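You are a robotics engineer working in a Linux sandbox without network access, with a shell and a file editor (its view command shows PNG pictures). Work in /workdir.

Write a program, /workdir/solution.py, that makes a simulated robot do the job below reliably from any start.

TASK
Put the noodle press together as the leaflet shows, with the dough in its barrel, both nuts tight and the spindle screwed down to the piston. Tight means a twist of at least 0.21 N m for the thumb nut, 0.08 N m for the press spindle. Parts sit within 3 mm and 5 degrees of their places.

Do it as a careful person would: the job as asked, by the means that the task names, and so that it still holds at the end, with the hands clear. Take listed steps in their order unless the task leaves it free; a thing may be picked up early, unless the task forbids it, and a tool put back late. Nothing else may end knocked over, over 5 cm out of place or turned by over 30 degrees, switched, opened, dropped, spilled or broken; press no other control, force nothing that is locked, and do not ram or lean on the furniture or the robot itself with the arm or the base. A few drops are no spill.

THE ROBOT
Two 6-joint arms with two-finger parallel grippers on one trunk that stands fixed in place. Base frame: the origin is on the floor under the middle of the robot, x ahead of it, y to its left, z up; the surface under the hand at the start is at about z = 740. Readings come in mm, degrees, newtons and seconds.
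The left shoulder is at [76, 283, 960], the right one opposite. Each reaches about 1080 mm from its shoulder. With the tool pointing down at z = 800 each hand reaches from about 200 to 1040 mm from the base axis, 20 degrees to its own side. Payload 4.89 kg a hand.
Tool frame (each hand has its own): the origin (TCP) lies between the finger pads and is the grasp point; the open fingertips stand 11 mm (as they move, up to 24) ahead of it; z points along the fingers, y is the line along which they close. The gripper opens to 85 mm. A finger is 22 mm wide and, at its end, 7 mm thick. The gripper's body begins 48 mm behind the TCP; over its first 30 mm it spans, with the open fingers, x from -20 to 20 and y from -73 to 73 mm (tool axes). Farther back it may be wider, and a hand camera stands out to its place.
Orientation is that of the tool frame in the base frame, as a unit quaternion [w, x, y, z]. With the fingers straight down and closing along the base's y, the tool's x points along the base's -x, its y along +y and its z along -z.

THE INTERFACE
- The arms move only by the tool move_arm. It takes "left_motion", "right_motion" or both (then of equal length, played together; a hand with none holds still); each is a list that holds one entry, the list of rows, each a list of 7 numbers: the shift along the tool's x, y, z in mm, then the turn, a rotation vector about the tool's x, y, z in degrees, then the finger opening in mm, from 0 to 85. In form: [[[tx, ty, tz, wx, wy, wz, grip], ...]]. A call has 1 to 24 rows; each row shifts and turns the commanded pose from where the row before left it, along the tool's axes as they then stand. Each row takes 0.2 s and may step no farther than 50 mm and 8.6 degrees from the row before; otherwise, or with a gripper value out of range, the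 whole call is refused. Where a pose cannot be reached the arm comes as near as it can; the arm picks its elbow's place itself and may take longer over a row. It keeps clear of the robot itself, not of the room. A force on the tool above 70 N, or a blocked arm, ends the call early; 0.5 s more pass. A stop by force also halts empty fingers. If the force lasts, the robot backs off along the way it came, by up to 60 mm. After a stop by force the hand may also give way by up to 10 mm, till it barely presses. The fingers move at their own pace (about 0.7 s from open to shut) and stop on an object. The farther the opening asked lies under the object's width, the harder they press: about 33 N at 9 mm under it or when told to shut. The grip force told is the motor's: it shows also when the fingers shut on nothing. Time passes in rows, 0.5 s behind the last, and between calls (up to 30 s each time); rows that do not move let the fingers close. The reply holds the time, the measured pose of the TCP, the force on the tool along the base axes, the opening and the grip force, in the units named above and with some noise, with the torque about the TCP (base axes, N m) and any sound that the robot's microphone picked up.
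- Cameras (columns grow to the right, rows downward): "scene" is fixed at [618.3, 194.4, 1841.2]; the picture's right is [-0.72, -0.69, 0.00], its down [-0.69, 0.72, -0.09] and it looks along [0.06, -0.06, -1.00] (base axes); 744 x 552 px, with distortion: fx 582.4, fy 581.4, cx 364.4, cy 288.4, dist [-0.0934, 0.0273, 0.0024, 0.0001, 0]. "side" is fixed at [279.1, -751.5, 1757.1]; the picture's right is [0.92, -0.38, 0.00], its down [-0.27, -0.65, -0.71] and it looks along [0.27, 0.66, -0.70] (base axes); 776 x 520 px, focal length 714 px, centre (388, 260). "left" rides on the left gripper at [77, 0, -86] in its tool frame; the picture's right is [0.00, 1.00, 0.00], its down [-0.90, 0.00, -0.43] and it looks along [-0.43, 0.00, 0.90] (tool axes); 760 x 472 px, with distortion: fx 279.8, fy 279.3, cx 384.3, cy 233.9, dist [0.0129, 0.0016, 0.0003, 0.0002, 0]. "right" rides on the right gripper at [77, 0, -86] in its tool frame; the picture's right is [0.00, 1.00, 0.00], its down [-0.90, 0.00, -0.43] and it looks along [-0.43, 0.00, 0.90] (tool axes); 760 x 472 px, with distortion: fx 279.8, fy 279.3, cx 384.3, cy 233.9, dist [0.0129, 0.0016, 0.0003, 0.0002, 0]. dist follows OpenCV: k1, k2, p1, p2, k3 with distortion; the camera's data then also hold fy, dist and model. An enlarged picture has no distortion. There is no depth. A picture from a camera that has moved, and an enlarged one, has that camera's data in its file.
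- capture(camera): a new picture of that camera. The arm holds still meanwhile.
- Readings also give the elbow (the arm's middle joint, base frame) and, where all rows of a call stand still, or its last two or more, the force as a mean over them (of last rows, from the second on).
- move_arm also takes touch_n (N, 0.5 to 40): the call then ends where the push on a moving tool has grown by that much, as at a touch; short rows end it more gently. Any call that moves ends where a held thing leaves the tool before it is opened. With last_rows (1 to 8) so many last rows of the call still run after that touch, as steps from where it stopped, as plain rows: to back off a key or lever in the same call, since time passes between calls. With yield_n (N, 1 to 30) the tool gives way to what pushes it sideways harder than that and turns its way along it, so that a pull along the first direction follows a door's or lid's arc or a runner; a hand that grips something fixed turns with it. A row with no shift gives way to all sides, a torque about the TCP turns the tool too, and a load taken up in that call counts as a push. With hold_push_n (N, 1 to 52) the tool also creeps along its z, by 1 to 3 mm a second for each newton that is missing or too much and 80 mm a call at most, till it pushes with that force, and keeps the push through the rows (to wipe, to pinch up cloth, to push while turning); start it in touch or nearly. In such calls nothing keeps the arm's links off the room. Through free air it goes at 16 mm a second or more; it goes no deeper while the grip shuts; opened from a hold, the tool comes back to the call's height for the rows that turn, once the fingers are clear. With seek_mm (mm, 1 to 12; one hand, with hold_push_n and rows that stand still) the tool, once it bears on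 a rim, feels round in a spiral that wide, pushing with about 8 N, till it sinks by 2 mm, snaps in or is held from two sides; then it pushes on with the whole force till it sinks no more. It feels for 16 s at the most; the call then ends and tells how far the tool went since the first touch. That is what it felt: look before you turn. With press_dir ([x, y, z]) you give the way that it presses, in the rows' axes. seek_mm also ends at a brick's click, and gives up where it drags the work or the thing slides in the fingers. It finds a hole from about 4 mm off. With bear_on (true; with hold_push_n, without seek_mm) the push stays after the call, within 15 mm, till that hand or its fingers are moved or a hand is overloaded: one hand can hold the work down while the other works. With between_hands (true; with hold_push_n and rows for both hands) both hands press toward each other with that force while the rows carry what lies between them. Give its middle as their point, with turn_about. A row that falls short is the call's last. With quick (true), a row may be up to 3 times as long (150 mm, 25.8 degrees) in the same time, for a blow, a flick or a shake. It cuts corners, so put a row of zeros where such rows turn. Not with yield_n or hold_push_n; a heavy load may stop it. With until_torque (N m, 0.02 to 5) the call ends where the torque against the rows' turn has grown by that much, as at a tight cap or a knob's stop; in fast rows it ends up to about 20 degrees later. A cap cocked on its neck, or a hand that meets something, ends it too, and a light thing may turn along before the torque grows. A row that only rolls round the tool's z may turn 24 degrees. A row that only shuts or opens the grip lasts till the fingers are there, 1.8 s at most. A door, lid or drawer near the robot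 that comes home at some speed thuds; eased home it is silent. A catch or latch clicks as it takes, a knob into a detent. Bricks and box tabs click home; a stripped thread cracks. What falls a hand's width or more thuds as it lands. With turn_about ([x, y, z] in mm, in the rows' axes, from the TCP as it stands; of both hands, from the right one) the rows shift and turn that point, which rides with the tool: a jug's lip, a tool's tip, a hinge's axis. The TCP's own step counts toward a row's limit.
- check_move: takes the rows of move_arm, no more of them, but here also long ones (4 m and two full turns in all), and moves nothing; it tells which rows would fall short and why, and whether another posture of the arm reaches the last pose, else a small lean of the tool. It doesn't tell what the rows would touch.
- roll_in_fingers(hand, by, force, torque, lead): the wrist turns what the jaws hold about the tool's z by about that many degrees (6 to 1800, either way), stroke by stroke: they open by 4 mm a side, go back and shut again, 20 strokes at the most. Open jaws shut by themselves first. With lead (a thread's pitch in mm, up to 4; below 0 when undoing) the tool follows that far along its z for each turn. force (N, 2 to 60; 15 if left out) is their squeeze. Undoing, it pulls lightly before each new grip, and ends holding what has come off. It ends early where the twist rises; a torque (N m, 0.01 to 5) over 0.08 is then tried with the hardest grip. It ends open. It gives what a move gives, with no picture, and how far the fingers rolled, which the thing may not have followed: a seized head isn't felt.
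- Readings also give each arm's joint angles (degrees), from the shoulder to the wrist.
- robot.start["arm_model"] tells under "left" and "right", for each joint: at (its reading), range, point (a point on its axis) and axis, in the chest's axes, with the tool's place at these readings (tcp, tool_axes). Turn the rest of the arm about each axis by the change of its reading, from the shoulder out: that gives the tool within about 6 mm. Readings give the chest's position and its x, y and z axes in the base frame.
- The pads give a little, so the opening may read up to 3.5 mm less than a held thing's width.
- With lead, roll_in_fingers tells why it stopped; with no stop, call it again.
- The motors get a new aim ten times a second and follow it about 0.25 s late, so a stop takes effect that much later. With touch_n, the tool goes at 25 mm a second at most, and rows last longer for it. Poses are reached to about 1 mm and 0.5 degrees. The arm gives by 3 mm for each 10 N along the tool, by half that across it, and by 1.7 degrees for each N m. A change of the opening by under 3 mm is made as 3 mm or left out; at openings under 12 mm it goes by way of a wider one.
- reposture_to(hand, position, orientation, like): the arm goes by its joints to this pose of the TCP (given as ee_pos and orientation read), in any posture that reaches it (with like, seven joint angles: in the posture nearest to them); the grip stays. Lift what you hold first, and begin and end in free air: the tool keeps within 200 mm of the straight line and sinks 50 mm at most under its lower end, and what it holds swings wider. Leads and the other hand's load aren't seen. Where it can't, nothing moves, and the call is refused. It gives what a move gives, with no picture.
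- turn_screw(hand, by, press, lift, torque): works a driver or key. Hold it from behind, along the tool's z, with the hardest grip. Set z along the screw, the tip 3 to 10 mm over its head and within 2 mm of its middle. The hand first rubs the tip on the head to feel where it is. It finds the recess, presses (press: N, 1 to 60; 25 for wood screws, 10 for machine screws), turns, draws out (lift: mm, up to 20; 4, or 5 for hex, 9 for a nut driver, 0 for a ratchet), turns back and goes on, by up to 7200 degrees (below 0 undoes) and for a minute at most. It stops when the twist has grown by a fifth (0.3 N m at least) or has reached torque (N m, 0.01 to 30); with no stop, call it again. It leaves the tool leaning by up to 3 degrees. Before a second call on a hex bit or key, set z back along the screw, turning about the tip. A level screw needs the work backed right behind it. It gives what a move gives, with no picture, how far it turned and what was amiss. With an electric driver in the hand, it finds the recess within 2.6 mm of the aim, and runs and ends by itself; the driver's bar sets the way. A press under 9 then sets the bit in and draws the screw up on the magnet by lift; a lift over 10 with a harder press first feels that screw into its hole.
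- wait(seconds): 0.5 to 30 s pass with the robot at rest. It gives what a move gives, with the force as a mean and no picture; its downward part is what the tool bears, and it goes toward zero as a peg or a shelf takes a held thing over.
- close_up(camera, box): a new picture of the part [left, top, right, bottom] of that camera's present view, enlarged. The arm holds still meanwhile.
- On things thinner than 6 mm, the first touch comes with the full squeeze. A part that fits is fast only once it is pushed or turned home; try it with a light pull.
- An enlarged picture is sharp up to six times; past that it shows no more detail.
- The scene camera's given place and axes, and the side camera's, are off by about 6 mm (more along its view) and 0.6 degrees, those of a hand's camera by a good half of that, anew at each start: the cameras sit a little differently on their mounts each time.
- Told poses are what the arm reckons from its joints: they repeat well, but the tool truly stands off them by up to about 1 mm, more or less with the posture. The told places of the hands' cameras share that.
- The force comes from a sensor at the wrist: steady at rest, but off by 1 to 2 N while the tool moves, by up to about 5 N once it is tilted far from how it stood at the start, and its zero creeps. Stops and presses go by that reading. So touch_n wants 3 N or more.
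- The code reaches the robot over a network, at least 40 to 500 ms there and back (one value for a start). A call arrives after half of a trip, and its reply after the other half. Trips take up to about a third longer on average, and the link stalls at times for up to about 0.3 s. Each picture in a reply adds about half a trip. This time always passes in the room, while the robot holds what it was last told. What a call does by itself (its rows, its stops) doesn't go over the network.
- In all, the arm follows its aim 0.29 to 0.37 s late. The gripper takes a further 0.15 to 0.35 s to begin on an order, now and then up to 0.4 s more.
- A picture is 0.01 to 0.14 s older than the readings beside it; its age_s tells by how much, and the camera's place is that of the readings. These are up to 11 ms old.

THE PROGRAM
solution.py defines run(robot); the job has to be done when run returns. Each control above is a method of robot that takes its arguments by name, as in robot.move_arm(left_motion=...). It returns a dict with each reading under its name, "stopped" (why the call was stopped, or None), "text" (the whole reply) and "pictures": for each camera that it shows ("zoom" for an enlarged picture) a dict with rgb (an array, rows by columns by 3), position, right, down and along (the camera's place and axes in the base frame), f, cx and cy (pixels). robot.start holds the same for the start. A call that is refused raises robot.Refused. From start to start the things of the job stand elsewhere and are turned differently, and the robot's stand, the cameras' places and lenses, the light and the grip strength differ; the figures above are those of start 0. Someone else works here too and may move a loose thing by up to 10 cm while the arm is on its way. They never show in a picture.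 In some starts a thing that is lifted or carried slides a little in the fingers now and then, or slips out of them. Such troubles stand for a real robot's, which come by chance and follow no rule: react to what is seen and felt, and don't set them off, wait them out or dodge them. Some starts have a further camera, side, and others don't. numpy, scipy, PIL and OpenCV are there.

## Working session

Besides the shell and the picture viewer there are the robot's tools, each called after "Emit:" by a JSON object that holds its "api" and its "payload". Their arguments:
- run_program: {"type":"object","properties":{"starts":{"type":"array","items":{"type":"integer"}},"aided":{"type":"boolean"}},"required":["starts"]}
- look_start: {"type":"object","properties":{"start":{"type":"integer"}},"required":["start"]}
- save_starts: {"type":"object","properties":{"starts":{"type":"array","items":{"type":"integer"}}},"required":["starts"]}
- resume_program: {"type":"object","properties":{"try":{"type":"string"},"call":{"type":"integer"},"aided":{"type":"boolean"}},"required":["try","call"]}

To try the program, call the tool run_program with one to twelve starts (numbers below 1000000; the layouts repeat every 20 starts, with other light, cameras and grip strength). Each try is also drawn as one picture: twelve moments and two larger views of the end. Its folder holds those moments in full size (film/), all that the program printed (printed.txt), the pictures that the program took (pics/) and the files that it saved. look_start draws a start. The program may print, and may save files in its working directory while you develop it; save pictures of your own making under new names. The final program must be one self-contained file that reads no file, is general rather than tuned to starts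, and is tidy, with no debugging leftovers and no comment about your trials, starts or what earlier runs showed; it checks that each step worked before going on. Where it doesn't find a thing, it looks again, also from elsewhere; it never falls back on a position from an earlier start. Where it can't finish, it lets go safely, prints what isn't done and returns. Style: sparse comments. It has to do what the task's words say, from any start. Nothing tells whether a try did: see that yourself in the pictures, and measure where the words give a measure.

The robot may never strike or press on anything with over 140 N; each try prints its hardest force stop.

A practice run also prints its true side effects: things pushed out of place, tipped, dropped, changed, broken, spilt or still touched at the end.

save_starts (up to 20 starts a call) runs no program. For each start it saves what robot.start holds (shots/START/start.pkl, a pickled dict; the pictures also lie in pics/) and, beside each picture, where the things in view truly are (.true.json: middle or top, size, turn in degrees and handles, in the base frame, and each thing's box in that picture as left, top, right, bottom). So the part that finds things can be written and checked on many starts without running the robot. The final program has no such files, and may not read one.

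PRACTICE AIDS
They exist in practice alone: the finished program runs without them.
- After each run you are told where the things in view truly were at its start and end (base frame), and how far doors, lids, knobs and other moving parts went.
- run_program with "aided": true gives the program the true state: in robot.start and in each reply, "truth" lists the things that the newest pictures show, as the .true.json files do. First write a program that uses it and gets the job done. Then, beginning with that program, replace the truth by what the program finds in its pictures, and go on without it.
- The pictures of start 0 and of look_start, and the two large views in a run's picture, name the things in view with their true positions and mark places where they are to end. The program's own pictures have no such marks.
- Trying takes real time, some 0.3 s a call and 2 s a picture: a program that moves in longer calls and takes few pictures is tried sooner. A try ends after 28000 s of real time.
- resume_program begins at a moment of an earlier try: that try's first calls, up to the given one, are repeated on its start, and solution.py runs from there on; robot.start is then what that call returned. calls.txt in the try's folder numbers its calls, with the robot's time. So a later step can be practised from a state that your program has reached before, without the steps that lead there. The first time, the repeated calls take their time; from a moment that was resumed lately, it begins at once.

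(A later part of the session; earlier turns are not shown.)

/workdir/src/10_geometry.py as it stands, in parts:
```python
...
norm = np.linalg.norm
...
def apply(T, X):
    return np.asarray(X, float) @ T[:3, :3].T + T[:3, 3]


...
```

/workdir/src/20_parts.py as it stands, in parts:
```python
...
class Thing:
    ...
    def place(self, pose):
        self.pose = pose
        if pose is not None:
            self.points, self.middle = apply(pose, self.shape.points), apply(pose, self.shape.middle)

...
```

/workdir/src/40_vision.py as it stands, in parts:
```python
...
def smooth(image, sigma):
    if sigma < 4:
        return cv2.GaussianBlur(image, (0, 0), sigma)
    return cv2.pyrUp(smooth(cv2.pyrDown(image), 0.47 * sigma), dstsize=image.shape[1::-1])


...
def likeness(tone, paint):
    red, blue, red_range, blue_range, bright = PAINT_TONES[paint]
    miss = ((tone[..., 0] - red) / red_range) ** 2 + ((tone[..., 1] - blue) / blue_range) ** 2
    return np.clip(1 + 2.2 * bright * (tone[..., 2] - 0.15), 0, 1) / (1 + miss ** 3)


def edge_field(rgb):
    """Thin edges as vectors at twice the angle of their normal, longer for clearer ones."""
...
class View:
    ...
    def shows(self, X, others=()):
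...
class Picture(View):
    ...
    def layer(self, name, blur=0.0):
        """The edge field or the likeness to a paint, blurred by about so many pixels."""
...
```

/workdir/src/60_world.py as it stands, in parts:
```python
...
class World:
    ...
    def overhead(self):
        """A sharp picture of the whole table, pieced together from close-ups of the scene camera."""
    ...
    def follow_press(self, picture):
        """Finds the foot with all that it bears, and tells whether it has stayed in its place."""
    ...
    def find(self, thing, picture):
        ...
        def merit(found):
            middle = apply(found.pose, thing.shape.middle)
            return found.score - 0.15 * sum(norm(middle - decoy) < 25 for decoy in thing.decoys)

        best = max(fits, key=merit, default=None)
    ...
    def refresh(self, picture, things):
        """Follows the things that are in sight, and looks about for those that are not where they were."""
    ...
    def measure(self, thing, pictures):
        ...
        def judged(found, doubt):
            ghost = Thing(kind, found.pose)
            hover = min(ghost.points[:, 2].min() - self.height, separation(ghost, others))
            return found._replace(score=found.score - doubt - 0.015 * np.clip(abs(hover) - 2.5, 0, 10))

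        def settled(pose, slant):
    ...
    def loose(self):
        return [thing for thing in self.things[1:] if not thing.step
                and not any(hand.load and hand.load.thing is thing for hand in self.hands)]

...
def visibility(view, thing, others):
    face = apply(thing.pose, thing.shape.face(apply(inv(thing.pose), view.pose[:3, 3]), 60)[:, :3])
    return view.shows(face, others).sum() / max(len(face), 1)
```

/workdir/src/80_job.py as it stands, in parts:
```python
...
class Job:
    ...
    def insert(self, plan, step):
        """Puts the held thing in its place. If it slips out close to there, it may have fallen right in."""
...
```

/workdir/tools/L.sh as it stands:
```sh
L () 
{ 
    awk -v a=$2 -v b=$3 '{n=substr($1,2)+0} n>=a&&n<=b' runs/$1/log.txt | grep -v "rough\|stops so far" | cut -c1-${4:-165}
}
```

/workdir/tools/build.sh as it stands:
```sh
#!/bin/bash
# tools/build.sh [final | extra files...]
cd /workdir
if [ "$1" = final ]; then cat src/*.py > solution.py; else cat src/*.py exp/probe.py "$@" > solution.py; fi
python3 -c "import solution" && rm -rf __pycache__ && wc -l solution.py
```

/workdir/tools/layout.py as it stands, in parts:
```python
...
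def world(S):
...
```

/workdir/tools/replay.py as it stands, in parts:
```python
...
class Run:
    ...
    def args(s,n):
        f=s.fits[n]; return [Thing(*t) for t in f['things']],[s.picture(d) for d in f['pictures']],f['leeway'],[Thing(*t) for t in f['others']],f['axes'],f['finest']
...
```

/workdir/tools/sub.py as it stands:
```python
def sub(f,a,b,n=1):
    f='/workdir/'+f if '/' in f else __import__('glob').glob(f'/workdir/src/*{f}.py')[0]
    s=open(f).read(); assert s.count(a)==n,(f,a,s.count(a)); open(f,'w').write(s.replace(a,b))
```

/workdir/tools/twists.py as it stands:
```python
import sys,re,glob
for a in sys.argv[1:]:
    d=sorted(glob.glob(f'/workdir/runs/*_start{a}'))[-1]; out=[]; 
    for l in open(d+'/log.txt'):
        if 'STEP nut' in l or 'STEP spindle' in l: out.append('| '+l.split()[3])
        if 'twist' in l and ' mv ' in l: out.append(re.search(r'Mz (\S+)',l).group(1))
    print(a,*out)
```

Emit:
{"api": "run_program", "payload": {"starts": [114,119,201,202,203,206,207,209], "aided": true}}

```text
start 114: the program did not end by itself; ended at 16 s after 19 calls; force stops 0; side effects: none; picture: runs/032_start114/film.png
truly, at the start (base frame, mm): steel dish middle [440.0, 138.0, 755.0], turned -85.0 degrees; column middle [713.0, 475.0, 847.0], turned -78.0 degrees; spacer tube middle [756.0, -198.0, 787.0], turned -65.0 degrees; column middle [725.0, 421.0, 847.0], turned -78.0 degrees; spacer tube middle [722.0, -250.0, 787.0], turned -100.0 degrees; cradle plate middle [451.0, 330.0, 760.0], turned -99.0 degrees; bridge bar middle [543.0, 316.0, 767.0], turned -99.0 degrees; brass die middle [742.0, 33.0, 750.0], turned -82.0 degrees; barrel middle [651.0, -54.0, 771.0], turned -95.0 degrees; dough roll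 middle [593.0, -306.0, 769.0], turned -115.0 degrees; piston middle [489.0, -120.0, 758.0], turned -23.0 degrees; thumb nut middle [588.0, -37.0, 748.0], turned 176.0 degrees; thumb nut middle [675.0, -192.0, 748.0], turned 149.0 degrees; press spindle middle [764.0, 223.0, 754.0], turned 121.0 degrees; saucer middle [593.0, -306.0, 746.0], turned -115.0 degrees; plate rest middle [494.0, 324.0, 748.0], turned -99.0 degrees
truly, at the end (base frame, mm): steel dish middle [440.0, 138.0, 755.0], turned -85.0 degrees; column middle [713.0, 475.0, 847.0], turned -78.0 degrees; spacer tube middle [756.0, -198.0, 787.0], turned -65.0 degrees; column middle [725.0, 421.0, 847.0], turned -78.0 degrees; spacer tube middle [722.0, -250.0, 787.0], turned -100.0 degrees; cradle plate middle [451.0, 330.0, 760.0], turned -99.0 degrees; bridge bar middle [543.0, 316.0, 767.0], turned -99.0 degrees; brass die middle [742.0, 33.0, 750.0], turned -82.0 degrees; barrel middle [651.0, -54.0, 771.0], turned -95.0 degrees; dough roll middle [593.0, -306.0, 769.0], turned -115.0 degrees; piston middle [489.0, -120.0, 758.0], turned -23.0 degrees; thumb nut middle [588.0, -37.0, 748.0], turned 176.0 degrees; thumb nut middle [675.0, -192.0, 748.0], turned 149.0 degrees; press spindle middle [764.0, 223.0, 754.0], turned 121.0 degrees; press foot middle [610.0, 110.0, 759.0], turned -90.0 degrees; plate rest middle [494.0, 324.0, 748.0], turned -99.0 degrees

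start 119: the program ran to its end; ended at 1311 s after 646 calls; force stops 0; side effects: none; picture: runs/032_start119/film.png
truly, at the start (base frame, mm): steel dish middle [466.0, 3.0, 755.0], turned 139.0 degrees; column middle [692.0, 444.0, 847.0], turned -104.0 degrees; spacer tube middle [777.0, -117.0, 787.0], turned -66.0 degrees; column middle [679.0, 390.0, 847.0], turned -104.0 degrees; spacer tube middle [724.0, -187.0, 787.0], turned -62.0 degrees; cradle plate middle [482.0, 380.0, 760.0], turned -90.0 degrees; bridge bar middle [422.0, 372.0, 751.0], turned -91.0 degrees; brass die middle [495.0, -118.0, 750.0], turned 6.0 degrees; barrel middle [751.0, 161.0, 771.0], turned -132.0 degrees; dough roll middle [471.0, -280.0, 769.0], turned -99.0 degrees; piston middle [641.0, -54.0, 758.0], turned 178.0 degrees; thumb nut middle [405.0, -136.0, 748.0], turned 133.0 degrees; thumb nut middle [576.0, -54.0, 748.0], turned 19.0 degrees; press spindle middle [463.0, 214.0, 754.0], turned 76.0 degrees; column holder middle [675.0, 376.0, 759.0], turned -104.0 degrees; plate rest middle [525.0, 380.0, 748.0], turned -90.0 degrees
truly, at the end (base frame, mm): steel dish middle [610.0, 111.0, 769.0], turned 167.0 degrees; column middle [610.0, 44.0, 853.0], turned -92.0 degrees; spacer tube middle [610.0, 44.0, 875.0], turned 0.0 degrees; column middle [610.0, 176.0, 853.0], turned -92.0 degrees; spacer tube middle [610.0, 176.0, 875.0], turned 12.0 degrees; cradle plate middle [610.0, 110.0, 824.0], turned -90.0 degrees; bridge bar middle [610.0, 110.0, 933.0], turned -90.0 degrees; brass die middle [610.0, 110.0, 830.0], turned 49.0 degrees; barrel middle [610.0, 110.0, 863.0], turned -103.0 degrees; dough roll middle [611.0, 109.0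, 857.0], turned -166.0 degrees; piston middle [611.0, 109.0, 900.0], turned 148.0 degrees; thumb nut middle [610.0, 44.0, 942.0], turned -176.0 degrees; thumb nut middle [610.0, 176.0, 942.0], turned 55.0 degrees; press spindle middle [610.0, 110.0, 964.0], turned 74.0 degrees; saucer middle [471.0, -280.0, 746.0], turned -99.0 degrees; plate rest middle [525.0, 380.0, 748.0], turned -90.0 degrees
The noodle press is put together.

start 201: the program did not end by itself; ended at 22 s after 17 calls; force stops 0; side effects: none; picture: runs/032_start201/film.png
truly, at the start (base frame, mm): steel dish middle [517.0, 16.0, 755.0], turned -146.0 degrees; column middle [822.0, 494.0, 847.0], turned -91.0 degrees; spacer tube middle [812.0, -100.0, 787.0], turned -51.0 degrees; column middle [821.0, 439.0, 847.0], turned -91.0 degrees; spacer tube middle [856.0, -147.0, 787.0], turned -109.0 degrees; cradle plate middle [640.0, 462.0, 760.0], turned -93.0 degrees; bridge bar middle [453.0, 436.0, 751.0], turned -74.0 degrees; brass die middle [536.0, 184.0, 750.0], turned -140.0 degrees; barrel middle [718.0, -2.0, 771.0], turned -88.0 degrees; dough roll middle [631.0, -204.0, 769.0], turned -78.0 degrees; piston middle [631.0, -55.0, 758.0], turned -70.0 degrees; thumb nut middle [501.0, -243.0, 748.0], turned -20.0 degrees; thumb nut middle [658.0, -325.0, 748.0], turned 149.0 degrees; press spindle middle [797.0, 184.0, 754.0], turned -85.0 degrees; saucer middle [631.0, -204.0, 746.0], turned -78.0 degrees; plate rest middle [683.0, 460.0, 748.0], turned -93.0 degrees
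truly, at the end (base frame, mm): steel dish middle [517.0, 16.0, 755.0], turned -146.0 degrees; column middle [822.0, 494.0, 847.0], turned -91.0 degrees; spacer tube middle [812.0, -100.0, 787.0], turned -51.0 degrees; column middle [821.0, 439.0, 847.0], turned -91.0 degrees; spacer tube middle [856.0, -147.0, 787.0], turned -109.0 degrees; cradle plate middle [640.0, 462.0, 760.0], turned -93.0 degrees; bridge bar middle [453.0, 436.0, 751.0], turned -74.0 degrees; brass die middle [536.0, 184.0, 750.0], turned -140.0 degrees; barrel middle [718.0, -2.0, 771.0], turned -88.0 degrees; dough roll middle [631.0, -204.0, 769.0], turned -78.0 degrees; piston middle [631.0, -55.0, 758.0], turned -70.0 degrees; thumb nut middle [501.0, -243.0, 748.0], turned -20.0 degrees; thumb nut middle [658.0, -325.0, 748.0], turned 149.0 degrees; press spindle middle [797.0, 184.0, 754.0], turned -85.0 degrees

start 202: the program ran to its end; ended at 1323 s after 626 calls; force stops 0; side effects: none; picture: runs/032_start202/film.png
truly, at the start (base frame, mm): steel dish middle [567.0, -116.0, 755.0], turned -160.0 degrees; column middle [790.0, 450.0, 847.0], turned -90.0 degrees; spacer tube middle [663.0, -80.0, 787.0], turned -87.0 degrees; column middle [790.0, 395.0, 847.0], turned -90.0 degrees; spacer tube middle [827.0, -228.0, 787.0], turned -118.0 degrees; cradle plate middle [541.0, 331.0, 760.0], turned -94.0 degrees; bridge bar middle [817.0, 175.0, 751.0], turned 88.0 degrees; brass die middle [825.0, -78.0, 750.0], turned 170.0 degrees; barrel middle [553.0, 148.0, 771.0], turned -88.0 degrees; dough roll middle [621.0, -258.0, 769.0], turned -120.0 degrees; piston middle [746.0, -161.0, 758.0], turned 91.0 degrees; thumb nut middle [736.0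, -32.0, 748.0], turned 144.0 degrees; thumb nut middle [522.0, -262.0, 748.0], turned -91.0 degrees; press spindle middle [655.0, 519.0, 754.0], turned 119.0 degrees; saucer middle [621.0, -258.0, 746.0], turned -120.0 degrees; plate rest middle [584.0, 328.0, 748.0], turned -94.0 degrees
truly, at the end (base frame, mm): steel dish middle [710.0, 111.0, 769.0], turned -118.0 degrees; column middle [710.0, 44.0, 853.0], turned -92.0 degrees; spacer tube middle [710.0, 44.0, 875.0], turned -120.0 degrees; column middle [710.0, 176.0, 853.0], turned -92.0 degrees; spacer tube middle [710.0, 177.0, 875.0], turned -30.0 degrees; cradle plate middle [710.0, 109.0, 824.0], turned -90.0 degrees; bridge bar middle [709.0, 110.0, 933.0], turned 90.0 degrees; brass die middle [709.0, 110.0, 830.0], turned 139.0 degrees; barrel middle [710.0, 110.0, 863.0], turned -59.0 degrees; dough roll middle [710.0, 111.0, 857.0], turned -45.0 degrees; piston middle [711.0, 110.0, 900.0], turned 152.0 degrees; thumb nut middle [710.0, 176.0, 942.0], turned 145.0 degrees; thumb nut middle [710.0, 44.0, 942.0], turned -39.0 degrees; press spindle middle [709.0, 110.0, 964.0], turned 176.0 degrees
The noodle press is put together.

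start 203: the program ran to its end; ended at 1490 s after 694 calls; force stops 0; side effects: none; picture: runs/032_start203/film.png
truly, at the start (base frame, mm): steel dish middle [736.0, -51.0, 755.0], turned -77.0 degrees; column middle [767.0, 462.0, 847.0], turned -90.0 degrees; spacer tube middle [624.0, -124.0, 787.0], turned -93.0 degrees; column middle [767.0, 407.0, 847.0], turned -90.0 degrees; spacer tube middle [817.0, -150.0, 787.0], turned -99.0 degrees; cradle plate middle [491.0, 424.0, 760.0], turned -88.0 degrees; bridge bar middle [584.0, 428.0, 767.0], turned -88.0 degrees; brass die middle [892.0, -175.0, 750.0], turned -93.0 degrees; barrel middle [479.0, -176.0, 771.0], turned -101.0 degrees; dough roll middle [634.0, -232.0, 769.0], turned -61.0 degrees; piston middle [788.0, 100.0, 758.0], turned -136.0 degrees; thumb nut middle [624.0, 18.0, 748.0], turned 179.0 degrees; thumb nut middle [748.0, -199.0, 748.0], turned 88.0 degrees; press spindle middle [647.0, 594.0, 754.0], turned -108.0 degrees; saucer middle [634.0, -232.0, 746.0], turned -61.0 degrees; column holder middle [767.0, 392.0, 759.0], turned -90.0 degrees
truly, at the end (base frame, mm): steel dish middle [660.0, 160.0, 769.0], turned -36.0 degrees; column middle [660.0, 94.0, 853.0], turned -92.0 degrees; spacer tube middle [660.0, 95.0, 875.0], turned -36.0 degrees; column middle [660.0, 226.0, 853.0], turned -92.0 degrees; spacer tube middle [660.0, 226.0, 875.0], turned -175.0 degrees; cradle plate middle [659.0, 161.0, 824.0], turned -90.0 degrees; bridge bar middle [660.0, 160.0, 933.0], turned -90.0 degrees; brass die middle [660.0, 161.0, 830.0], turned -107.0 degrees; barrel middle [660.0, 161.0, 863.0], turned -56.0 degrees; dough roll middle [660.0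, 162.0, 857.0], turned 14.0 degrees; piston middle [660.0, 161.0, 900.0], turned -106.0 degrees; thumb nut middle [660.0, 226.0, 942.0], turned 142.0 degrees; thumb nut middle [660.0, 94.0, 942.0], turned 0.0 degrees; press spindle middle [660.0, 160.0, 964.0], turned 61.0 degrees
nut: it is not where it seemed to be
nut: it is not where it seemed to be
The noodle press is put together.

start 206: the program ran to its end; ended at 1555 s after 676 calls; force stops 0; side effects: none; picture: runs/032_start206/film.png
truly, at the start (base frame, mm): steel dish middle [572.0, -72.0, 755.0], turned 62.0 degrees; column middle [828.0, 412.0, 847.0], turned -89.0 degrees; spacer tube middle [801.0, -165.0, 787.0], turned -123.0 degrees; column middle [829.0, 357.0, 847.0], turned -89.0 degrees; spacer tube middle [878.0, -316.0, 787.0], turned -69.0 degrees; cradle plate middle [567.0, 307.0, 760.0], turned -63.0 degrees; bridge bar middle [630.0, 400.0, 766.0], turned 93.0 degrees; brass die middle [831.0, 50.0, 750.0], turned 18.0 degrees; barrel middle [726.0, -89.0, 771.0], turned -4.0 degrees; dough roll middle [696.0, -210.0, 769.0], turned -106.0 degrees; piston middle [580.0, 161.0, 758.0], turned -142.0 degrees; thumb nut middle [525.0, -228.0, 748.0], turned -22.0 degrees; thumb nut middle [789.0, -245.0, 748.0], turned 117.0 degrees; press spindle middle [913.0, 379.0, 754.0], turned 104.0 degrees; plate rest middle [605.0, 327.0, 748.0], turned -63.0 degrees; saucer middle [696.0, -210.0, 746.0], turned -106.0 degrees
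truly, at the end (base frame, mm): steel dish middle [708.0, 61.0, 769.0], turned 93.0 degrees; column middle [710.0, -6.0, 853.0], turned -92.0 degrees; spacer tube middle [710.0, -6.0, 875.0], turned -82.0 degrees; column middle [710.0, 126.0, 853.0], turned -92.0 degrees; spacer tube middle [710.0, 126.0, 875.0], turned -115.0 degrees; cradle plate middle [710.0, 60.0, 824.0], turned -90.0 degrees; bridge bar middle [710.0, 60.0, 933.0], turned 89.0 degrees; brass die middle [710.0, 60.0, 830.0], turned -14.0 degrees; barrel middle [710.0, 61.0, 863.0], turned -4.0 degrees; dough roll middle [709.0, 60.0, 857.0], turned -62.0 degrees; piston middle [709.0, 60.0, 900.0], turned -100.0 degrees; thumb nut middle [710.0, -6.0, 942.0], turned 26.0 degrees; thumb nut middle [710.0, 126.0, 942.0], turned 4.0 degrees; press spindle middle [710.0, 60.0, 964.0], turned 180.0 degrees
The noodle press is put together.

start 207: the program ran to its end; ended at 1238 s after 693 calls; force stops 0; side effects: none; picture: runs/032_start207/film.png
truly, at the start (base frame, mm): steel dish middle [499.0, 179.0, 755.0], turned 114.0 degrees; column middle [728.0, 471.0, 847.0], turned -77.0 degrees; spacer tube middle [823.0, -110.0, 787.0], turned -69.0 degrees; column middle [740.0, 417.0, 847.0], turned -77.0 degrees; spacer tube middle [741.0, -183.0, 787.0], turned -90.0 degrees; cradle plate middle [521.0, 460.0, 760.0], turned -92.0 degrees; bridge bar middle [592.0, 553.0, 761.0], turned -98.0 degrees; brass die middle [603.0, 2.0, 750.0], turned 15.0 degrees; barrel middle [539.0, -239.0, 771.0], turned 37.0 degrees; dough roll middle [646.0, -213.0, 769.0], turned -86.0 degrees; piston middle [560.0, -163.0, 758.0], turned 153.0 degrees; thumb nut middle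 [708.0, -78.0, 748.0], turned 47.0 degrees; thumb nut middle [680.0, -334.0, 748.0], turned -23.0 degrees; press spindle middle [765.0, 607.0, 754.0], turned -50.0 degrees; plate rest middle [564.0, 458.0, 748.0], turned -92.0 degrees; saucer middle [646.0, -213.0, 746.0], turned -86.0 degrees
truly, at the end (base frame, mm): steel dish middle [659.0, 159.0, 769.0], turned 142.0 degrees; column middle [660.0, 94.0, 853.0], turned -91.0 degrees; spacer tube middle [660.0, 94.0, 875.0], turned -121.0 degrees; column middle [660.0, 226.0, 853.0], turned -92.0 degrees; spacer tube middle [660.0, 226.0, 875.0], turned -163.0 degrees; cradle plate middle [660.0, 161.0, 824.0], turned -90.0 degrees; bridge bar middle [660.0, 160.0, 933.0], turned -90.0 degrees; brass die middle [660.0, 160.0, 830.0], turned 45.0 degrees; barrel middle [660.0, 160.0, 863.0], turned 66.0 degrees; dough roll middle [660.0, 161.0, 857.0], turned -12.0 degrees; piston middle [659.0, 160.0, 900.0], turned 77.0 degrees; thumb nut middle [660.0, 226.0, 942.0], turned 98.0 degrees; thumb nut middle [660.0, 94.0, 942.0], turned -142.0 degrees; press spindle middle [660.0, 160.0, 964.0], turned 59.0 degrees
The noodle press is put together.

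start 209: the program ran to its end; ended at 1229 s after 703 calls; force stops 0; side effects: none; picture: runs/032_start209/film.png
truly, at the start (base frame, mm): steel dish middle [566.0, -33.0, 755.0], turned 28.0 degrees; column middle [858.0, 357.0, 847.0], turned -86.0 degrees; spacer tube middle [751.0, -305.0, 787.0], turned -52.0 degrees; column middle [861.0, 302.0, 847.0], turned -86.0 degrees; spacer tube middle [950.0, -354.0, 787.0], turned -65.0 degrees; cradle plate middle [656.0, 291.0, 760.0], turned -101.0 degrees; bridge bar middle [790.0, 241.0, 756.0], turned -101.0 degrees; brass die middle [901.0, -106.0, 750.0], turned 104.0 degrees; barrel middle [602.0, 104.0, 771.0], turned 136.0 degrees; dough roll middle [728.0, -411.0, 769.0], turned -86.0 degrees; piston middle [610.0, -206.0, 758.0], turned 36.0 degrees; thumb nut middle [627.0, -309.0, 748.0], turned 90.0 degrees; thumb nut middle [602.0, -425.0, 748.0], turned 132.0 degrees; press spindle middle [939.0, 359.0, 754.0], turned 77.0 degrees; plate rest middle [698.0, 283.0, 748.0], turned -101.0 degrees; press foot middle [760.0, 10.0, 759.0], turned -90.0 degrees
truly, at the end (base frame, mm): steel dish middle [759.0, 10.0, 769.0], turned 46.0 degrees; column middle [760.0, -56.0, 853.0], turned -92.0 degrees; spacer tube middle [760.0, -56.0, 875.0], turned 8.0 degrees; column middle [760.0, 76.0, 853.0], turned -92.0 degrees; spacer tube middle [760.0, 76.0, 875.0], turned -111.0 degrees; cradle plate middle [760.0, 10.0, 824.0], turned -90.0 degrees; bridge bar middle [760.0, 10.0, 933.0], turned -90.0 degrees; brass die middle [760.0, 11.0, 830.0], turned 147.0 degrees; barrel middle [760.0, 11.0, 863.0], turned 177.0 degrees; dough roll middle [760.0, 10.0, 857.0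], turned -170.0 degrees; piston middle [761.0, 10.0, 900.0], turned -25.0 degrees; thumb nut middle [760.0, 76.0, 942.0], turned -7.0 degrees; thumb nut middle [760.0, -56.0, 942.0], turned -166.0 degrees; press spindle middle [760.0, 10.0, 964.0], turned -178.0 degrees
nut: it is not where it seemed to be
The noodle press is put together.
```

```bash
cd /workdir; cat tools/survey_test.py | cut -c1-220; cat tools/dev.py | cut -c1-200 | head -30; cat src/10_geometry.py
```

```text
import sys,time; sys.path.insert(0,'/workdir/tools')
from dev import *
class FakeLink:
    def __init__(s,D): s.D=D; s.k=0
    def call(s,c,**k): return {'pictures':{'a':[p for p in s.D['pics'] if p['tag']=='scene'][0]}}
    def close_up(s,*a):
        s.k+=1; return developed({'pictures':{'a':[p for p in s.D['pics'] if p['tag']=='tile'][s.k%9]}})
if __name__=='__main__':
  ims=[]
  for s in map(int,sys.argv[1:]):
    D=load_survey(s); t0=time.time(); W=World(FakeLink(D),[]); P=W.overhead(); th=true_things(D['truth'],s); out=[]; t1=time.time()
    for t in W.things:
        t2=time.time(); W.refresh(P,[t])
        if t.pose is None: out.append(t.kind+' NONE'); continue
        e=min([t.middle-apply(u.pose,u.shape.middle) for u in th if u.kind==t.kind]+[np.ones(3)*999],key=norm)
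        if t.kind=='foot': off=e
        t.err=norm(e-off); t.dt=time.time()-t2
    for t in W.standing(): out.append(f'{t.kind} {fit([t],[P],[.5,.5,0,0,0,0],W.standing(t)).score:.2f}'+(f' E{t.err:.0f}' if 999>t.err>9 else '')+(f' T{t.dt:.0f}' if t.dt>2 else ''))
    print(s,round(t1-t0,1),round(time.time()-t1,1),[round(l-n@[*FOOTS[s%20],0]-n@off) for n,l in W.walls],', '.join(out))
    im=overlay(P,[(t.shape,t.pose) for t in W.standing()])
    for u in P.project(W.clutter*[1,1,0]+[0,0,740]): cv2.circle(im,tuple((u*2).astype(int)),2,(0,0,255),-1)
    ims.append(im)
  mont(ims[-4:],'/workdir/view/a.png',2,990)
import sys,glob,pickle,numpy as np,cv2,types
sys.path.insert(0,'/workdir/tools')
np.set_printoptions(precision=2,suppress=True,linewidth=170)
from mont import mont
from scipy.spatial import cKDTree
from truth import truth,FOOTS
for _f in sorted(glob.glob('/workdir/src/*.py')):
    exec(compile(open(_f).read(),_f,'exec'))
def load_survey(s):
    D=pickle.load(open(sorted(glob.glob(f'/workdir/runs/*_start{s}/survey.pkl'))[-1],'rb'))
    for q in D['pics']+list(D['start']['pictures'].values()): q['rgb']=cv2.imdecode(q['rgb'],1)
    return D
def bgr(a,g=1.0): return np.ascontiguousarray(np.clip(np.asarray(a)*g,0,255).astype(np.uint8)[...,::-1])
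NAMES={'bridge bar':'bar','dough roll':'dough','plate rest':'rest','press foot':'foot','barrel':'barrel','press spindle':'spindle','piston':'piston','steel dish':'dish','thumb nut':'nut','saucer':'sau
def true_things(rows,s=None):
    out={}
    for t in rows:
        if t['name'] not in NAMES: continue
        k=NAMES[t['name']]; R=turn(z=t['yaw'])
        if k=='spindle' and t['tilt']>5: R=R@turn(y=-t['tilt'])
        out[k,tuple(t['centre'])]=types.SimpleNamespace(kind=k,shape=SHAPES[k],pose=shift(*t['centre'])@R@shift(*-SHAPES[k].middle),tilt=t['tilt'])
    out=list(out.values())
    if s is not None and not any(t.kind=='foot' for t in out): out.append(types.SimpleNamespace(kind='foot',shape=SHAPES['foot'],pose=shift(*FOOTS[s%20],740)@turn(z=-90),tilt=0))
    return out
def overlay(p,things,k=2,g=1.3,crop=None,others=()):
    im=cv2.resize(bgr(p.rgb,g),None,fx=k,fy=k,interpolation=cv2.INTER_CUBIC)
    for sh,T in things:
        E=p.template([types.SimpleNamespace(shape=sh,pose=T)],2,others)[0]
        for u in p.project(E[:,:3]): cv2.circle(im,tuple(np.round((u+.5)*k-.5).astype(int)),1,(0,255,0),-1)
    if crop:
"""Assembles the noodle press: finds each part by its outline, plans a grasp, fits it and checks it."""
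import itertools
from collections import Counter, namedtuple
from contextlib import suppress
from functools import cache

import cv2
import numpy as np
from scipy.optimize import least_squares
from scipy.spatial import cKDTree
from scipy.spatial.distance import cdist
from scipy.spatial.transform import Rotation
from scipy.stats import siegelslopes

norm = np.linalg.norm
UP = np.array([0.0, 0.0, 1.0])
DICE = np.random.default_rng(0)
PAINTS = ["table", "red", "brass", "wood", "green", "dough", "light", "black", "steel"]


# ---------------------------------------------------------------- poses (4 x 4, mm and degrees)

def shift(x=0.0, y=0.0, z=0.0):
    T = np.eye(4)
    T[:3, 3] = x, y, z
    return T


def turn(x=0.0, y=0.0, z=0.0):
    T = np.eye(4)
    T[:3, :3] = cv2.Rodrigues(np.radians([x, y, z]).astype(float))[0]
    return T


def inv(T):
    out = np.eye(4)
    out[:3, :3] = T[:3, :3].T
    out[:3, 3] = -T[:3, :3].T @ T[:3, 3]
    return out


def apply(T, X):
    return np.asarray(X, float) @ T[:3, :3].T + T[:3, 3]


def at(T, position):
    out = T.copy()
    out[:3, 3] = position
    return out


def rotvec(T):
    return np.degrees(Rotation.from_matrix(T[:3, :3]).as_rotvec())


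def unit(v):
    return v / (norm(v, axis=-1, keepdims=True) + 1e-12)


def wrap(angle):
    return (angle + 180) % 360 - 180


def heading(v):
    return np.degrees(np.arctan2(v[1], v[0]))


def lean(T):
    return np.degrees(np.arccos(np.clip(T[2, 2], -1, 1)))


def apart(A, B):
    return norm((A - B)[:2, 3]) + 1.5 * norm(rotvec(inv(A) @ B))


def between(A, B, share):
    return at(A @ turn(*(rotvec(inv(A) @ B) * share)), A[:3, 3] + share * (B[:3, 3] - A[:3, 3]))


def spread(low, high, step):
    n = max(1, int(np.ceil(abs(high - low) / step)))
    return low + (np.arange(n) + 0.5) * (high - low) / n


# ---------------------------------------------------------------- solids

def rounded_loop(length, width, corner, step):
    """Points and outward normals round a rectangle with rounded corners."""
    a, b = length / 2 - corner, width / 2 - corner
    centres = np.array([[a, b], [-a, b], [-a, -b], [a, -b]])
    points, normals = [], []
    for k in range(4):
        if corner > 0:
            angle = spread(k * np.pi / 2, (k + 1) * np.pi / 2, min(step / corner, 0.8))
            n = np.c_[np.cos(angle), np.sin(angle)]
            points.append(centres[k] + corner * n)
            normals.append(n)
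        side = centres[(k + 1) % 4] - centres[k]
        if norm(side) > 1e-6:
            share = spread(0, 1, step / norm(side))[:, None]
            n = np.tile(unit(np.array([side[1], -side[0]])), (len(share), 1))
            points.append(centres[k] + share * side + corner * n)
            normals.append(n)
    return np.vstack(points), np.vstack(normals)


def rounded_distance(xy, length, width, corner):
    qx, qy = np.abs(xy[..., 0]) - length / 2 + corner, np.abs(xy[..., 1]) - width / 2 + corner
    return np.hypot(np.maximum(qx, 0), np.maximum(qy, 0)) + np.minimum(np.maximum(qx, qy), 0) - corner


def lifted(xy, z):
    return np.c_[xy, np.broadcast_to(z, len(xy))]


def level_edge(xy, normals, z):
    return np.c_[lifted(xy, z), -normals[:, 1], normals[:, 0], np.zeros(len(xy))]


class Lathe:
    """A solid turned about z; the profile lists (radius, height) anticlockwise."""

    def __init__(self, paint, profile, frame=np.eye(4)):
        self.paint, self.frame = paint, frame
        self.profile = np.array(profile, float)
        self.sides = list(zip(self.profile, np.roll(self.profile, -1, 0)))
        self.origin = np.array([-20.0, self.profile[:, 1].min() - 4])
        polygon = self.profile.copy()
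        polygon[polygon[:, 0] == 0, 0] = -19
        mask = np.zeros(((polygon.max(0) + 4 - self.origin) * 10).astype(int)[::-1], np.uint8)
        cv2.fillPoly(mask, [np.round((polygon - self.origin) * 10).astype(np.int32)], 1)
        self.table = (cv2.distanceTransform(1 - mask, cv2.DIST_L2, 5)
                      - cv2.distanceTransform(mask, cv2.DIST_L2, 5)) / 10

    def distance(self, X):
        column = ((np.hypot(X[..., 0], X[..., 1]) - self.origin[0]) * 10 + 0.5).astype(int)
        row = ((X[..., 2] - self.origin[1]) * 10 + 0.5).astype(int)
        return self.table[row.clip(0, self.table.shape[0] - 1), column.clip(0, self.table.shape[1] - 1)]

    def creases(self, step):
        return [level_edge(*rounded_loop(2 * r, 2 * r, r, step), z) for r, z in self.profile if r > 0]

    def limbs(self, eye, step):
        edges = []
        for a, b in self.sides:
            if b[1] - a[1] < 2.5:
                continue
            cosine = (a[0] + (b[0] - a[0]) / (b[1] - a[1]) * (eye[2] - a[1])) / (norm(eye[:2]) + 1e-9)
            if abs(cosine) < 0.95:
                rz = a + spread(0, 1, step / norm(b - a))[:, None] * (b - a)
                for sign in (1, -1):
                    angle = np.arctan2(eye[1], eye[0]) + sign * np.arccos(cosine)
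                    plane = np.array([[np.cos(angle), np.sin(angle), 0], UP])
                    edges.append(np.c_[rz @ plane, np.tile(unit(b - a) @ plane, (len(rz), 1))])
        return edges

    def skin(self, step):
        patches = []
        for a, b in self.sides:
            if a[0] + b[0] > 0:
                slope = unit(b - a)
                for r, z in a + spread(0, 1, step / norm(b - a))[:, None] * (b - a):
                    xy, n = rounded_loop(2 * r, 2 * r, r, step)
                    patches.append(np.c_[lifted(xy, z), lifted(n * slope[1], -slope[0])])
        return patches


class Slab:
    """A rounded rectangle between two heights; a hole is (x, width, corner radius, chamfer)."""

    def __init__(self, paint, length, width, low, high, corner=0.0, holes=(), frame=np.eye(4), bevel=0.0):
        self.paint, self.frame, self.bevel = paint, frame, bevel
        self.size, self.low, self.high, self.holes = (length, width, corner), low, high, holes

    def distance(self, X):
        above = X[..., 2] - self.high
        d = rounded_distance(X, *self.size)
        d = np.maximum(np.maximum(d, (d + above + self.bevel) * 0.7), np.maximum(self.low - X[..., 2], above))
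        for x, width, corner, chamfer in self.holes:
            inner = -rounded_distance(X - [x, 0, 0], width, width, corner)
            d = np.maximum(d, np.maximum(inner, (inner + above + chamfer) * 0.7))
        return d

    def creases(self, step):
        length, width, corner = self.size
        edges = [level_edge(*rounded_loop(length - 2 * less, width - 2 * less, max(corner - less, 0), step), z)
                 for less, z in {(0, self.low), (0, self.high - self.bevel), (self.bevel, self.high)}]
        for x, width, corner, chamfer in self.holes:
            for wider, z in {(0, self.high - chamfer), (chamfer, self.high), (0, self.low + chamfer)}:
                xy, n = rounded_loop(width + 2 * wider, width + 2 * wider, corner and corner + wider, step)
                edges.append(level_edge(xy + [x, 0], n, z))
        return edges

    def limbs(self, eye, step):
        length, width, corner = self.size
        xy = rounded_loop(length, width, max(corner, 0.01), 2.0)[0]
        bearing = wrap(heading((xy - eye[:2]).T) - heading(-eye[:2]))
        z = spread(self.low, self.high - self.bevel, step)
        return [np.c_[lifted(np.tile(xy[k], (len(z), 1)), z), np.tile(UP, (len(z), 1))]
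                for k in (bearing.argmin(), bearing.argmax()) if np.ptp(bearing) < 170]

    def skin(self, step):
        length, width, _ = self.size
        xy, n = rounded_loop(*self.size, step)
        patches = [np.c_[lifted(xy, z), lifted(n, 0)] for z in spread(self.low, self.high, step)]
        xy = np.array(list(itertools.product(spread(-length / 2, length / 2, step),
                                             spread(-width / 2, width / 2, step))))
        xy = xy[self.distance(lifted(xy, self.high - 1)) < -0.5]
        return patches + [np.c_[lifted(xy, z), lifted(0 * xy, up)] for z, up in ((self.low, -1), (self.high, 1))]


def moved(T, rows):
    return np.c_[apply(T, rows[:, :3]), rows[:, 3:6] @ T[:3, :3].T, rows[:, 6:]]


def box_span(low, high, X, ray):
    """Where rays from the points X enter and leave a box."""
    a, b = (low - X) / (ray + 1e-9), (high - X) / (ray + 1e-9)
    return np.minimum(a, b).max(-1).clip(0.5), np.maximum(a, b).min(-1)


class Shape:
    """A union of solids. Edges are rows of point and tangent, the skin rows of point, normal and paint."""

    def __init__(self, *solids):
        self.solids = solids
        skins = [(moved(s.frame, np.vstack(s.skin(4.0))), PAINTS.index(s.paint)) for s in solids]
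        skin = np.vstack([np.c_[rows, np.full(len(rows), paint)] for rows, paint in skins])
        self.skin = DICE.permutation(skin[self.distance(skin[:, :3] + 0.5 * skin[:, 3:6]) > 0])
        self.points = np.vstack([self.skin[:, :3], self.creases(4.0)[:, :3]])
        self.low, self.high = self.points.min(0), self.points.max(0)
        self.middle = (self.low + self.high) / 2
        self.radius = norm(self.points - self.middle, axis=1).max()

    def distance(self, X):
        return np.min([s.distance(apply(inv(s.frame), X)) for s in self.solids], axis=0)

    @cache
    def creases(self, step):
        return np.vstack([moved(s.frame, np.vstack(s.creases(step))) for s in self.solids])

    def hides(self, X, eye):
        ray = unit(eye - X)
        first, last = box_span(self.low, self.high, X, ray)
        hidden = last > first
        if hidden.any():
            first, last = first[hidden, None], last[hidden, None]
            way = first + (last - first) * np.linspace(0, 1, 32) ** np.where(first < 1, 1.6, 1)
            hidden[hidden] = (self.distance(X[hidden, None] + way[..., None] * ray[hidden, None]) < -0.25).any(1)
        return hidden

    def outline(self, eye, step):
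        limbs = [moved(s.frame, edge) for s in self.solids for edge in s.limbs(apply(inv(s.frame), eye), step)]
        edges = np.vstack([self.creases(step)] + limbs)
        return edges[~self.hides(edges[:, :3], eye)]

    def face(self, eye, count):
        ray = unit(eye - self.skin[:, :3])
        facing = (ray * self.skin[:, 3:6]).sum(1)
        skin = self.skin[facing > 0.2 + 0.8 * (np.arange(len(facing)) * 0.618 % 1)][:count]
        return skin[~self.hides(skin[:, :3], eye)]
```

```bash
cd /workdir && python3 - <<'EOF'
import sys; sys.path.insert(0,'tools')
from sub import sub
sub('vision','''        """The edge field or the likeness to a paint, blurred by about so many pixels."""
        blur = blur and 2 ** (round(2 * np.log2(max(blur, 1.0))) / 2)
        if (name, blur) not in self.layers:
            if not blur:
                image = edge_field(self.rgb) if name == "edges" else likeness(self.tones - self.table_tone, name)
            else:
                image = smooth(self.layer(name), blur)
                if name == "edges":
                    image /= np.maximum(np.hypot(image[..., :1], image[..., 1:]), 0.4 / blur)
            self.layers[name, blur] = image
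        return self.layers[name, blur]
''','''        """The edge field or the likeness to a paint, blurred by about so many pixels. The last few are kept."""
        blur = blur and 2 ** (round(2 * np.log2(max(blur, 1.0))) / 2)
        if (name, blur) in self.layers:
            image = self.layers.pop((name, blur))
        elif not blur:
            image = edge_field(self.rgb) if name == "edges" else likeness(self.tones - self.table_tone, name)
        else:
            image = smooth(self.layer(name), blur)
            if name == "edges":
                image /= np.maximum(np.hypot(image[..., :1], image[..., 1:]), 0.4 / blur)
        self.layers = dict([*self.layers.items(), ((name, blur), image)][-14:])
        return image
''')
sub('job','''        picture = world.overhead()
        self.calibrated &= world.follow_press(picture)
        world.refresh(picture, world.loose())
''','''        picture = world.overhead()
        self.calibrated &= world.follow_press(picture)
        world.refresh(picture, world.loose())
        del picture
''')
EOF
OMP_NUM_THREADS=1 python3 tools/mem.py 34 | cut -c1-600; . tools/L.sh; grep -n "SETBACK" runs/032_start20[39]/log.txt | cut -c1-120; grep "find>sightings nut" runs/032_start203/log.txt | head -24 | cut -c1-150;  grep "find>sightings nut" runs/032_start209/log.txt | head -12 | cut -c1-150
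```

```text
import (129, 129)
load (149, 149)
overhead (265, 265) [1614  973] 4
foot (346, 345) 14; holder (364, 363) 14; rest (411, 411) 14; saucer (340, 411) 14; plate (405, 411) 14; bar (405, 417) 14; dish (405, 417) 14; die (340, 417) 14; dough (352, 417) 14; column (352, 417) 14; column (352, 417) 14; spindle (418, 429) 14; tube (352, 429) 14; tube (352, 429) 14; barrel (376, 429) 14; piston (376, 429) 14; nut (382, 429) 14; nut (382, 429) 14; 11.3 s
plate (442, 448) 14; bar (436, 454) 14; dish (364, 454) 14; die (382, 454) 14; dough (382, 454) 14; column (442, 454) 14; column (442, 454) 14; spindle (442, 454) 14; tube (442, 454) 14; tube (442, 454) 14; barrel (372, 454) 14; piston (372, 454) 14; nut (382, 454) 14; nut (382, 454) 14; 36.0 s
runs/032_start203/log.txt:733:[422 t901] SETBACK it is not where it seemed to be
runs/032_start203/log.txt:813:[447 t953] SETBACK it is not where it seemed to be
runs/032_start209/log.txt:636:[331 t583] SETBACK it is not where it seemed to be
[17 t13]    rough 38 find>sightings nut 0.75/0.75 d [ 0.  -0.2  0. ] at [621.4  19.3 740. ] lean 0.0 err [-2.6  1.3  0.5] 0.0s
[17 t13]    rough 39 find>sightings nut 0.64/0.64 d [0.  0.1 0. ] at [ 745.7 -196.9  740. ] lean 0.0 err [-2.3  2.1  0.5] 0.0s
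[17 t13]    rough 40 find>sightings nut 0.64/0.64 d [0.1 0.1 0. ] at [ 745.7 -196.9  740. ] lean 0.0 err [-2.3  2.1  0.5] 0.0s
[17 t13]    rough 41 find>sightings nut 0.62/0.62 d [ 0.2 -0.3  0. ] at [760.5 -39.4 780.1] lean 90.0 err [145.  -57.   32.1] 0.0s
[17 t13]    rough 42 find>sightings nut 0.69/0.69 d [ 0.3 -0.   0. ] at [778.2 -27.9 778.2] lean 90.0 err [146.3 -49.   30.2] 0.0s
[17 t13]    rough 43 find>sightings nut 0.63/0.63 d [ 1.  -0.8 -0. ] at [780.8 -56.2 768.3] lean 90.0 err [ 24.4 144.3  20.3] 0.0s
[17 t13]    rough 44 find>sightings nut 0.36/0.36 d [-0.  -0.1  0. ] at [ 758.7 -197.7  754.7] lean 90.0 err [2.2 1.3 6.7] 0.0s
[435 t917]    rough 419 find>sightings nut 0.67/0.67 d [-0.   0.3  0. ] at [ 707.5 -139.1  740. ] lean 0.0 err [ 0.5 -0.1  0.5] 0.0s
[435 t917]    rough 420 find>sightings nut 0.69/0.69 d [-0.1  0.4  0. ] at [684.7 169.  786.7] lean 90.0 err [  33.2  -56.9 -155.3] 0.0s
[435 t917]    rough 421 find>sightings nut 0.69/0.69 d [-0.2  0.   0. ] at [684.7 169.  785.7] lean 90.0 err [  33.2  -56.9 -156.3] 0.0s
[435 t917]    rough 422 find>sightings nut 0.62/0.62 d [-0.7  0.6  0. ] at [705.6 171.9 786.7] lean 90.0 err [  37.3  -55.9 -155.3] 0.0s
[435 t917]    rough 423 find>sightings nut 0.62/0.62 d [-0.8  2.4  0. ] at [705.7 171.8 788.7] lean 90.0 err [  37.4  -56.1 -153.3] 0.0s
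[435 t917]    rough 424 find>sightings nut 0.53/0.53 d [0. 0. 0.] at [ 707.5 -139.9  757. ] lean 180.0 err [ 0.5 -0.9  0.5] 0.0s
[459 t967]    rough 486 find>sightings nut 0.68/0.68 d [-0.   0.2  0. ] at [ 707.6 -139.1  740. ] lean 0.0 err [ 0.6 -0.1  0.5] 0.0s
[459 t967]    rough 487 find>sightings nut 0.69/0.69 d [-0.1  0.4  0. ] at [684.7 169.  784.7] lean 90.0 err [  33.2  -57.  -157.3] 0.0s
[459 t967]    rough 488 find>sightings nut 0.69/0.69 d [-0.1  1.3  0. ] at [684.7 169.  785.7] lean 90.0 err [  33.2  -57.  -156.3] 0.0s
[459 t967]    rough 489 find>sightings nut 0.60/0.60 d [-0.5  0.6 -0. ] at [705.9 171.  786.7] lean 90.0 err [  37.5  -56.3 -155.3] 0.0s
[459 t967]    rough 490 find>sightings nut 0.60/0.60 d [-0.4  0.1  0. ] at [705.9 170.3 786.7] lean 90.0 err [  37.5  -56.5 -155.3] 0.0s
[459 t967]    rough 491 find>sightings nut 0.54/0.54 d [-0.  0.  0.] at [ 707.5 -139.8  757. ] lean 180.0 err [ 0.5 -0.8  0.5] 0.0s
[17 t11]    rough 44 find>sightings nut 0.76/0.76 d [-0.1 -0.1  0. ] at [ 623.3 -296.   740. ] lean 0.0 err [-3.7 13.   0.5] 0.0s
[17 t11]    rough 45 find>sightings nut 0.75/0.75 d [-0.1  0.   0. ] at [ 598.5 -411.1  740. ] lean 0.0 err [-3.5 13.9  0.5] 0.0s
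[17 t11]    rough 46 find>sightings nut 0.75/0.75 d [-0.1  0.   0. ] at [ 598.5 -411.1  740. ] lean 0.0 err [-3.5 13.9  0.5] 0.0s
[343 t592]    rough 410 find>sightings nut 0.77/0.77 d [-0.1 -0.   0. ] at [ 627.3 -231.3  740. ] lean 0.0 err [2.3 1.7 0.5] 0.0s
[343 t592]    rough 411 find>sightings nut 0.40/0.40 d [ 0.  -0.2  0. ] at [ 635.6 -215.4  754.7] lean 90.0 err [ 6.5 10.2  6.7] 0.0s
[343 t592]    rough 412 find>sightings nut 0.52/0.52 d [-0.3  0.3  0. ] at [ 615.2 -245.5  754.7] lean 90.0 err [-4.4 -5.9  6.7] 0.0s
[343 t592]    rough 413 find>sightings nut 0.44/0.44 d [0.1 0.2 0. ] at [ 612.6 -232.3  754.7] lean 90.0 err [-3.9  1.3  6.7] 0.0s
[343 t592]    rough 414 find>sightings nut 0.44/0.44 d [ 0.  -0.4  0. ] at [ 614.1 -225.7  754.7] lean 90.0 err [-3.1  3.9  6.7] 0.0s
[343 t592]    rough 415 find>sightings nut 0.57/0.57 d [-0.  0.  0.] at [ 627.3 -231.4  757. ] lean 180.0 err [2.3 1.6 0.5] 0.0s
```

```bash
cd /workdir && OMP_NUM_THREADS=1 python3 - <<'EOF'
import sys; sys.path.insert(0,'tools')
from replay import *
R=Run('032_start203')
for n in (419,420,422):
    th,ps,lee,ot,_,_=R.args(n); print(visibility(ps[0],th[0],ot), ps[0].shows(th[0].points[::9],ot).mean())
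EOF
python3 - <<'EOF'
import sys; sys.path.insert(0,'/workdir/tools')
from sub import sub
sub('job','''        picture = world.overhead()
        self.calibrated &= world.follow_press(picture)
        world.refresh(picture, world.loose())
        del picture
''','''        self.calibrated &= world.look_over()
''')
sub('world','''    def overhead(self):''','''    def look_over(self):
        """Finds all things with the scene camera, and tells whether the press has stayed in its place."""
        picture = self.overhead()
        stayed = self.follow_press(picture)
        self.refresh(picture, self.loose())
        return stayed

    def overhead(self):''')
sub('world','''        """Finds the foot with all that it bears, and tells whether it has stayed in its place."""
''','')
EOF
python3 tools/twists.py 119 202 203 206 207 209 | cut -c1-200; grep -h "NOTE squeeze" runs/032_start*/log.txt | cut -c1-60 | tr '\n' ';'
```

```text
1.0 1.0
0.8709677419354839 0.7777777777777778
1.0 0.8222222222222222
119 | nut 0.0 0.1 0.07 0.1 0.12 0.15 0.19 0.16 0.12 0.09 0.16 0.19 0.27 0.25 0.32 | nut 0.01 0.06 0.11 0.09 0.13 0.13 0.18 0.18 0.25 0.2 0.31 0.38 | spindle 0.01 0.13 0.16 0.14 0.26
202 | nut -0.01 0.04 0.07 0.12 0.12 0.15 0.17 0.19 0.24 0.25 0.33 | nut -0.01 0.09 0.08 0.13 0.17 0.19 0.18 0.28 0.3 | spindle 0.0 0.1 0.15 0.14 0.13 0.24
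203 | nut 0.0 0.05 0.08 0.07 0.11 0.15 0.14 0.23 0.21 0.2 0.23 0.31 | nut | nut | nut 0.01 0.06 0.05 0.08 0.09 0.14 0.09 0.16 0.17 0.19 0.23 0.27 0.31 0.23 0.28 0.29 0.26 0.0 0.17 0.28 | spindle 0.01 
206 | nut 0.01 0.08 0.09 0.12 0.14 0.18 0.14 0.16 0.1 0.14 0.16 0.23 0.27 0.27 0.33 | nut -0.01 0.04 0.06 0.09 0.09 0.08 0.1 0.12 0.14 0.13 0.06 0.14 0.15 0.26 0.23 0.2 0.21 0.0 0.12 0.11 0.19 0.09 0.
207 | nut 0.0 0.08 0.09 0.09 0.11 0.14 0.15 0.18 0.19 0.16 0.16 0.13 0.09 0.13 0.2 0.24 0.31 | nut 0.03 0.03 0.03 0.03 0.02 0.04 0.02 0.04 0.06 0.08 0.09 0.07 0.09 0.09 0.13 0.14 0.16 0.02 0.14 0.07 0
209 | nut | nut 0.0 0.1 0.1 0.13 0.16 0.17 0.2 0.26 0.2 0.18 0.15 0.06 0.16 0.27 0.29 0.33 | nut 0.01 0.05 0.1 0.03 0.12 0.16 0.21 0.26 0.27 0.23 0.24 0.19 0.12 0.06 0.13 0.26 0.28 0.01 0.25 0.34 | sp
[203 t416] NOTE squeeze 2.5 ask 31 w 30.0;[203 t410] NOTE squeeze 1.0 ask 31 w 31.5;[200 t432] NOTE squeeze 0.77 ask 31 w 31.6;[209 t473] NOTE squeeze 1.6 ask 31 w 31.5;[208 t375] NOTE squeeze 0.73 ask 31 w 31.5;[207 t370] NOTE squeeze 2.72 ask 31 w 29.9;
```

```bash
cd /workdir && python3 tools/twists.py 203 206 207 209 | tr '|' '\n' | awk 'NF>1{print $1, NF-1, $(NF-2), $(NF-1), $NF}' | tr '\n' ';'; python3 - <<'EOF'
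import sys; sys.path.insert(0,'/workdir/tools')
from sub import sub
sub('world','''            middle = apply(found.pose, thing.shape.middle)
            return found.score - 0.15 * sum(norm(middle - decoy) < 25 for decoy in thing.decoys)
''','''            ghost = Thing(kind, found.pose)
            perched = thing.strayed and ghost.points[:, 2].min() > self.height + 10
            return found.score - 0.05 * perched - 0.15 * sum(norm(ghost.middle - decoy) < 25 for decoy in thing.decoys)
''')
EOF
cat exp/inject.py | cut -c1-200; tools/build.sh exp/inject.py
```

```text
nut 12 0.2 0.23 0.31;nut 20 0.0 0.17 0.28;spindle 6 0.16 0.15 0.3;nut 15 0.27 0.27 0.33;nut 27 0.17 0.23 0.3;spindle 5 0.16 0.13 0.31;nut 17 0.2 0.24 0.31;nut 29 0.24 0.28 0.34;spindle 7 0.16 0.15 0.27;nut 16 0.27 0.29 0.33;nut 20 0.01 0.25 0.34;spindle 6 0.15 0.15 0.2;

# ---- practice only: let things fall while they are carried
_rng = None; _todo = set()
_call2 = Link.call
def _c2(self, control, **k):
    global _rng
    j = _S["job"]
    if control == "move_arm" and j:
        side = "left" if "left_motion" in k else "right"; hand = j.hands[[h.side for h in j.hands].index(side)]
        fr = [f.name for f in _tb.extract_stack()]
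        if _rng is None:
            _rng = np.random.default_rng(int(abs(hand.wide.lens[0, 0]) * 1000) + int(hand.wide.rgb.sum()))
            _todo.update(_rng.choice(DROP_KINDS, DROP_COUNT, replace=False)); _log("NOTE drops", *_todo)
        if hand.load and "guide" in fr and "travel" in fr and hand.load.thing.kind in _todo:
            _todo.discard(hand.load.thing.kind)
            rows = [list(r) for r in k[side + "_motion"][0]]; n = int(_rng.integers(0, max(1, len(rows) - 6)))
            for r in rows[n:]: r[6] = min(85., hand.load.width + 22.)
            r = _call2(self, control, **{side + "_motion": [rows[:n + 3]]})
            _log("NOTE INJECT", hand.load.thing.kind, "row", n, "of", len(rows), r[side + "_ee_pos"])
            r = _call2(self, control, **{side + "_motion": [[[0, 0, 0, 0, 0, 0, float(hand.opening)]]]})
            r["stopped"] = self.readings["stopped"] = "the held thing left the tool"
            return r
    return _call2(self, control, **k)
Link.call = _c2
DROP_KINDS, DROP_COUNT = ["dish", "column", "plate", "die", "barrel", "dough", "piston", "tube", "bar", "nut", "spindle"], 4
2042 solution.py
```

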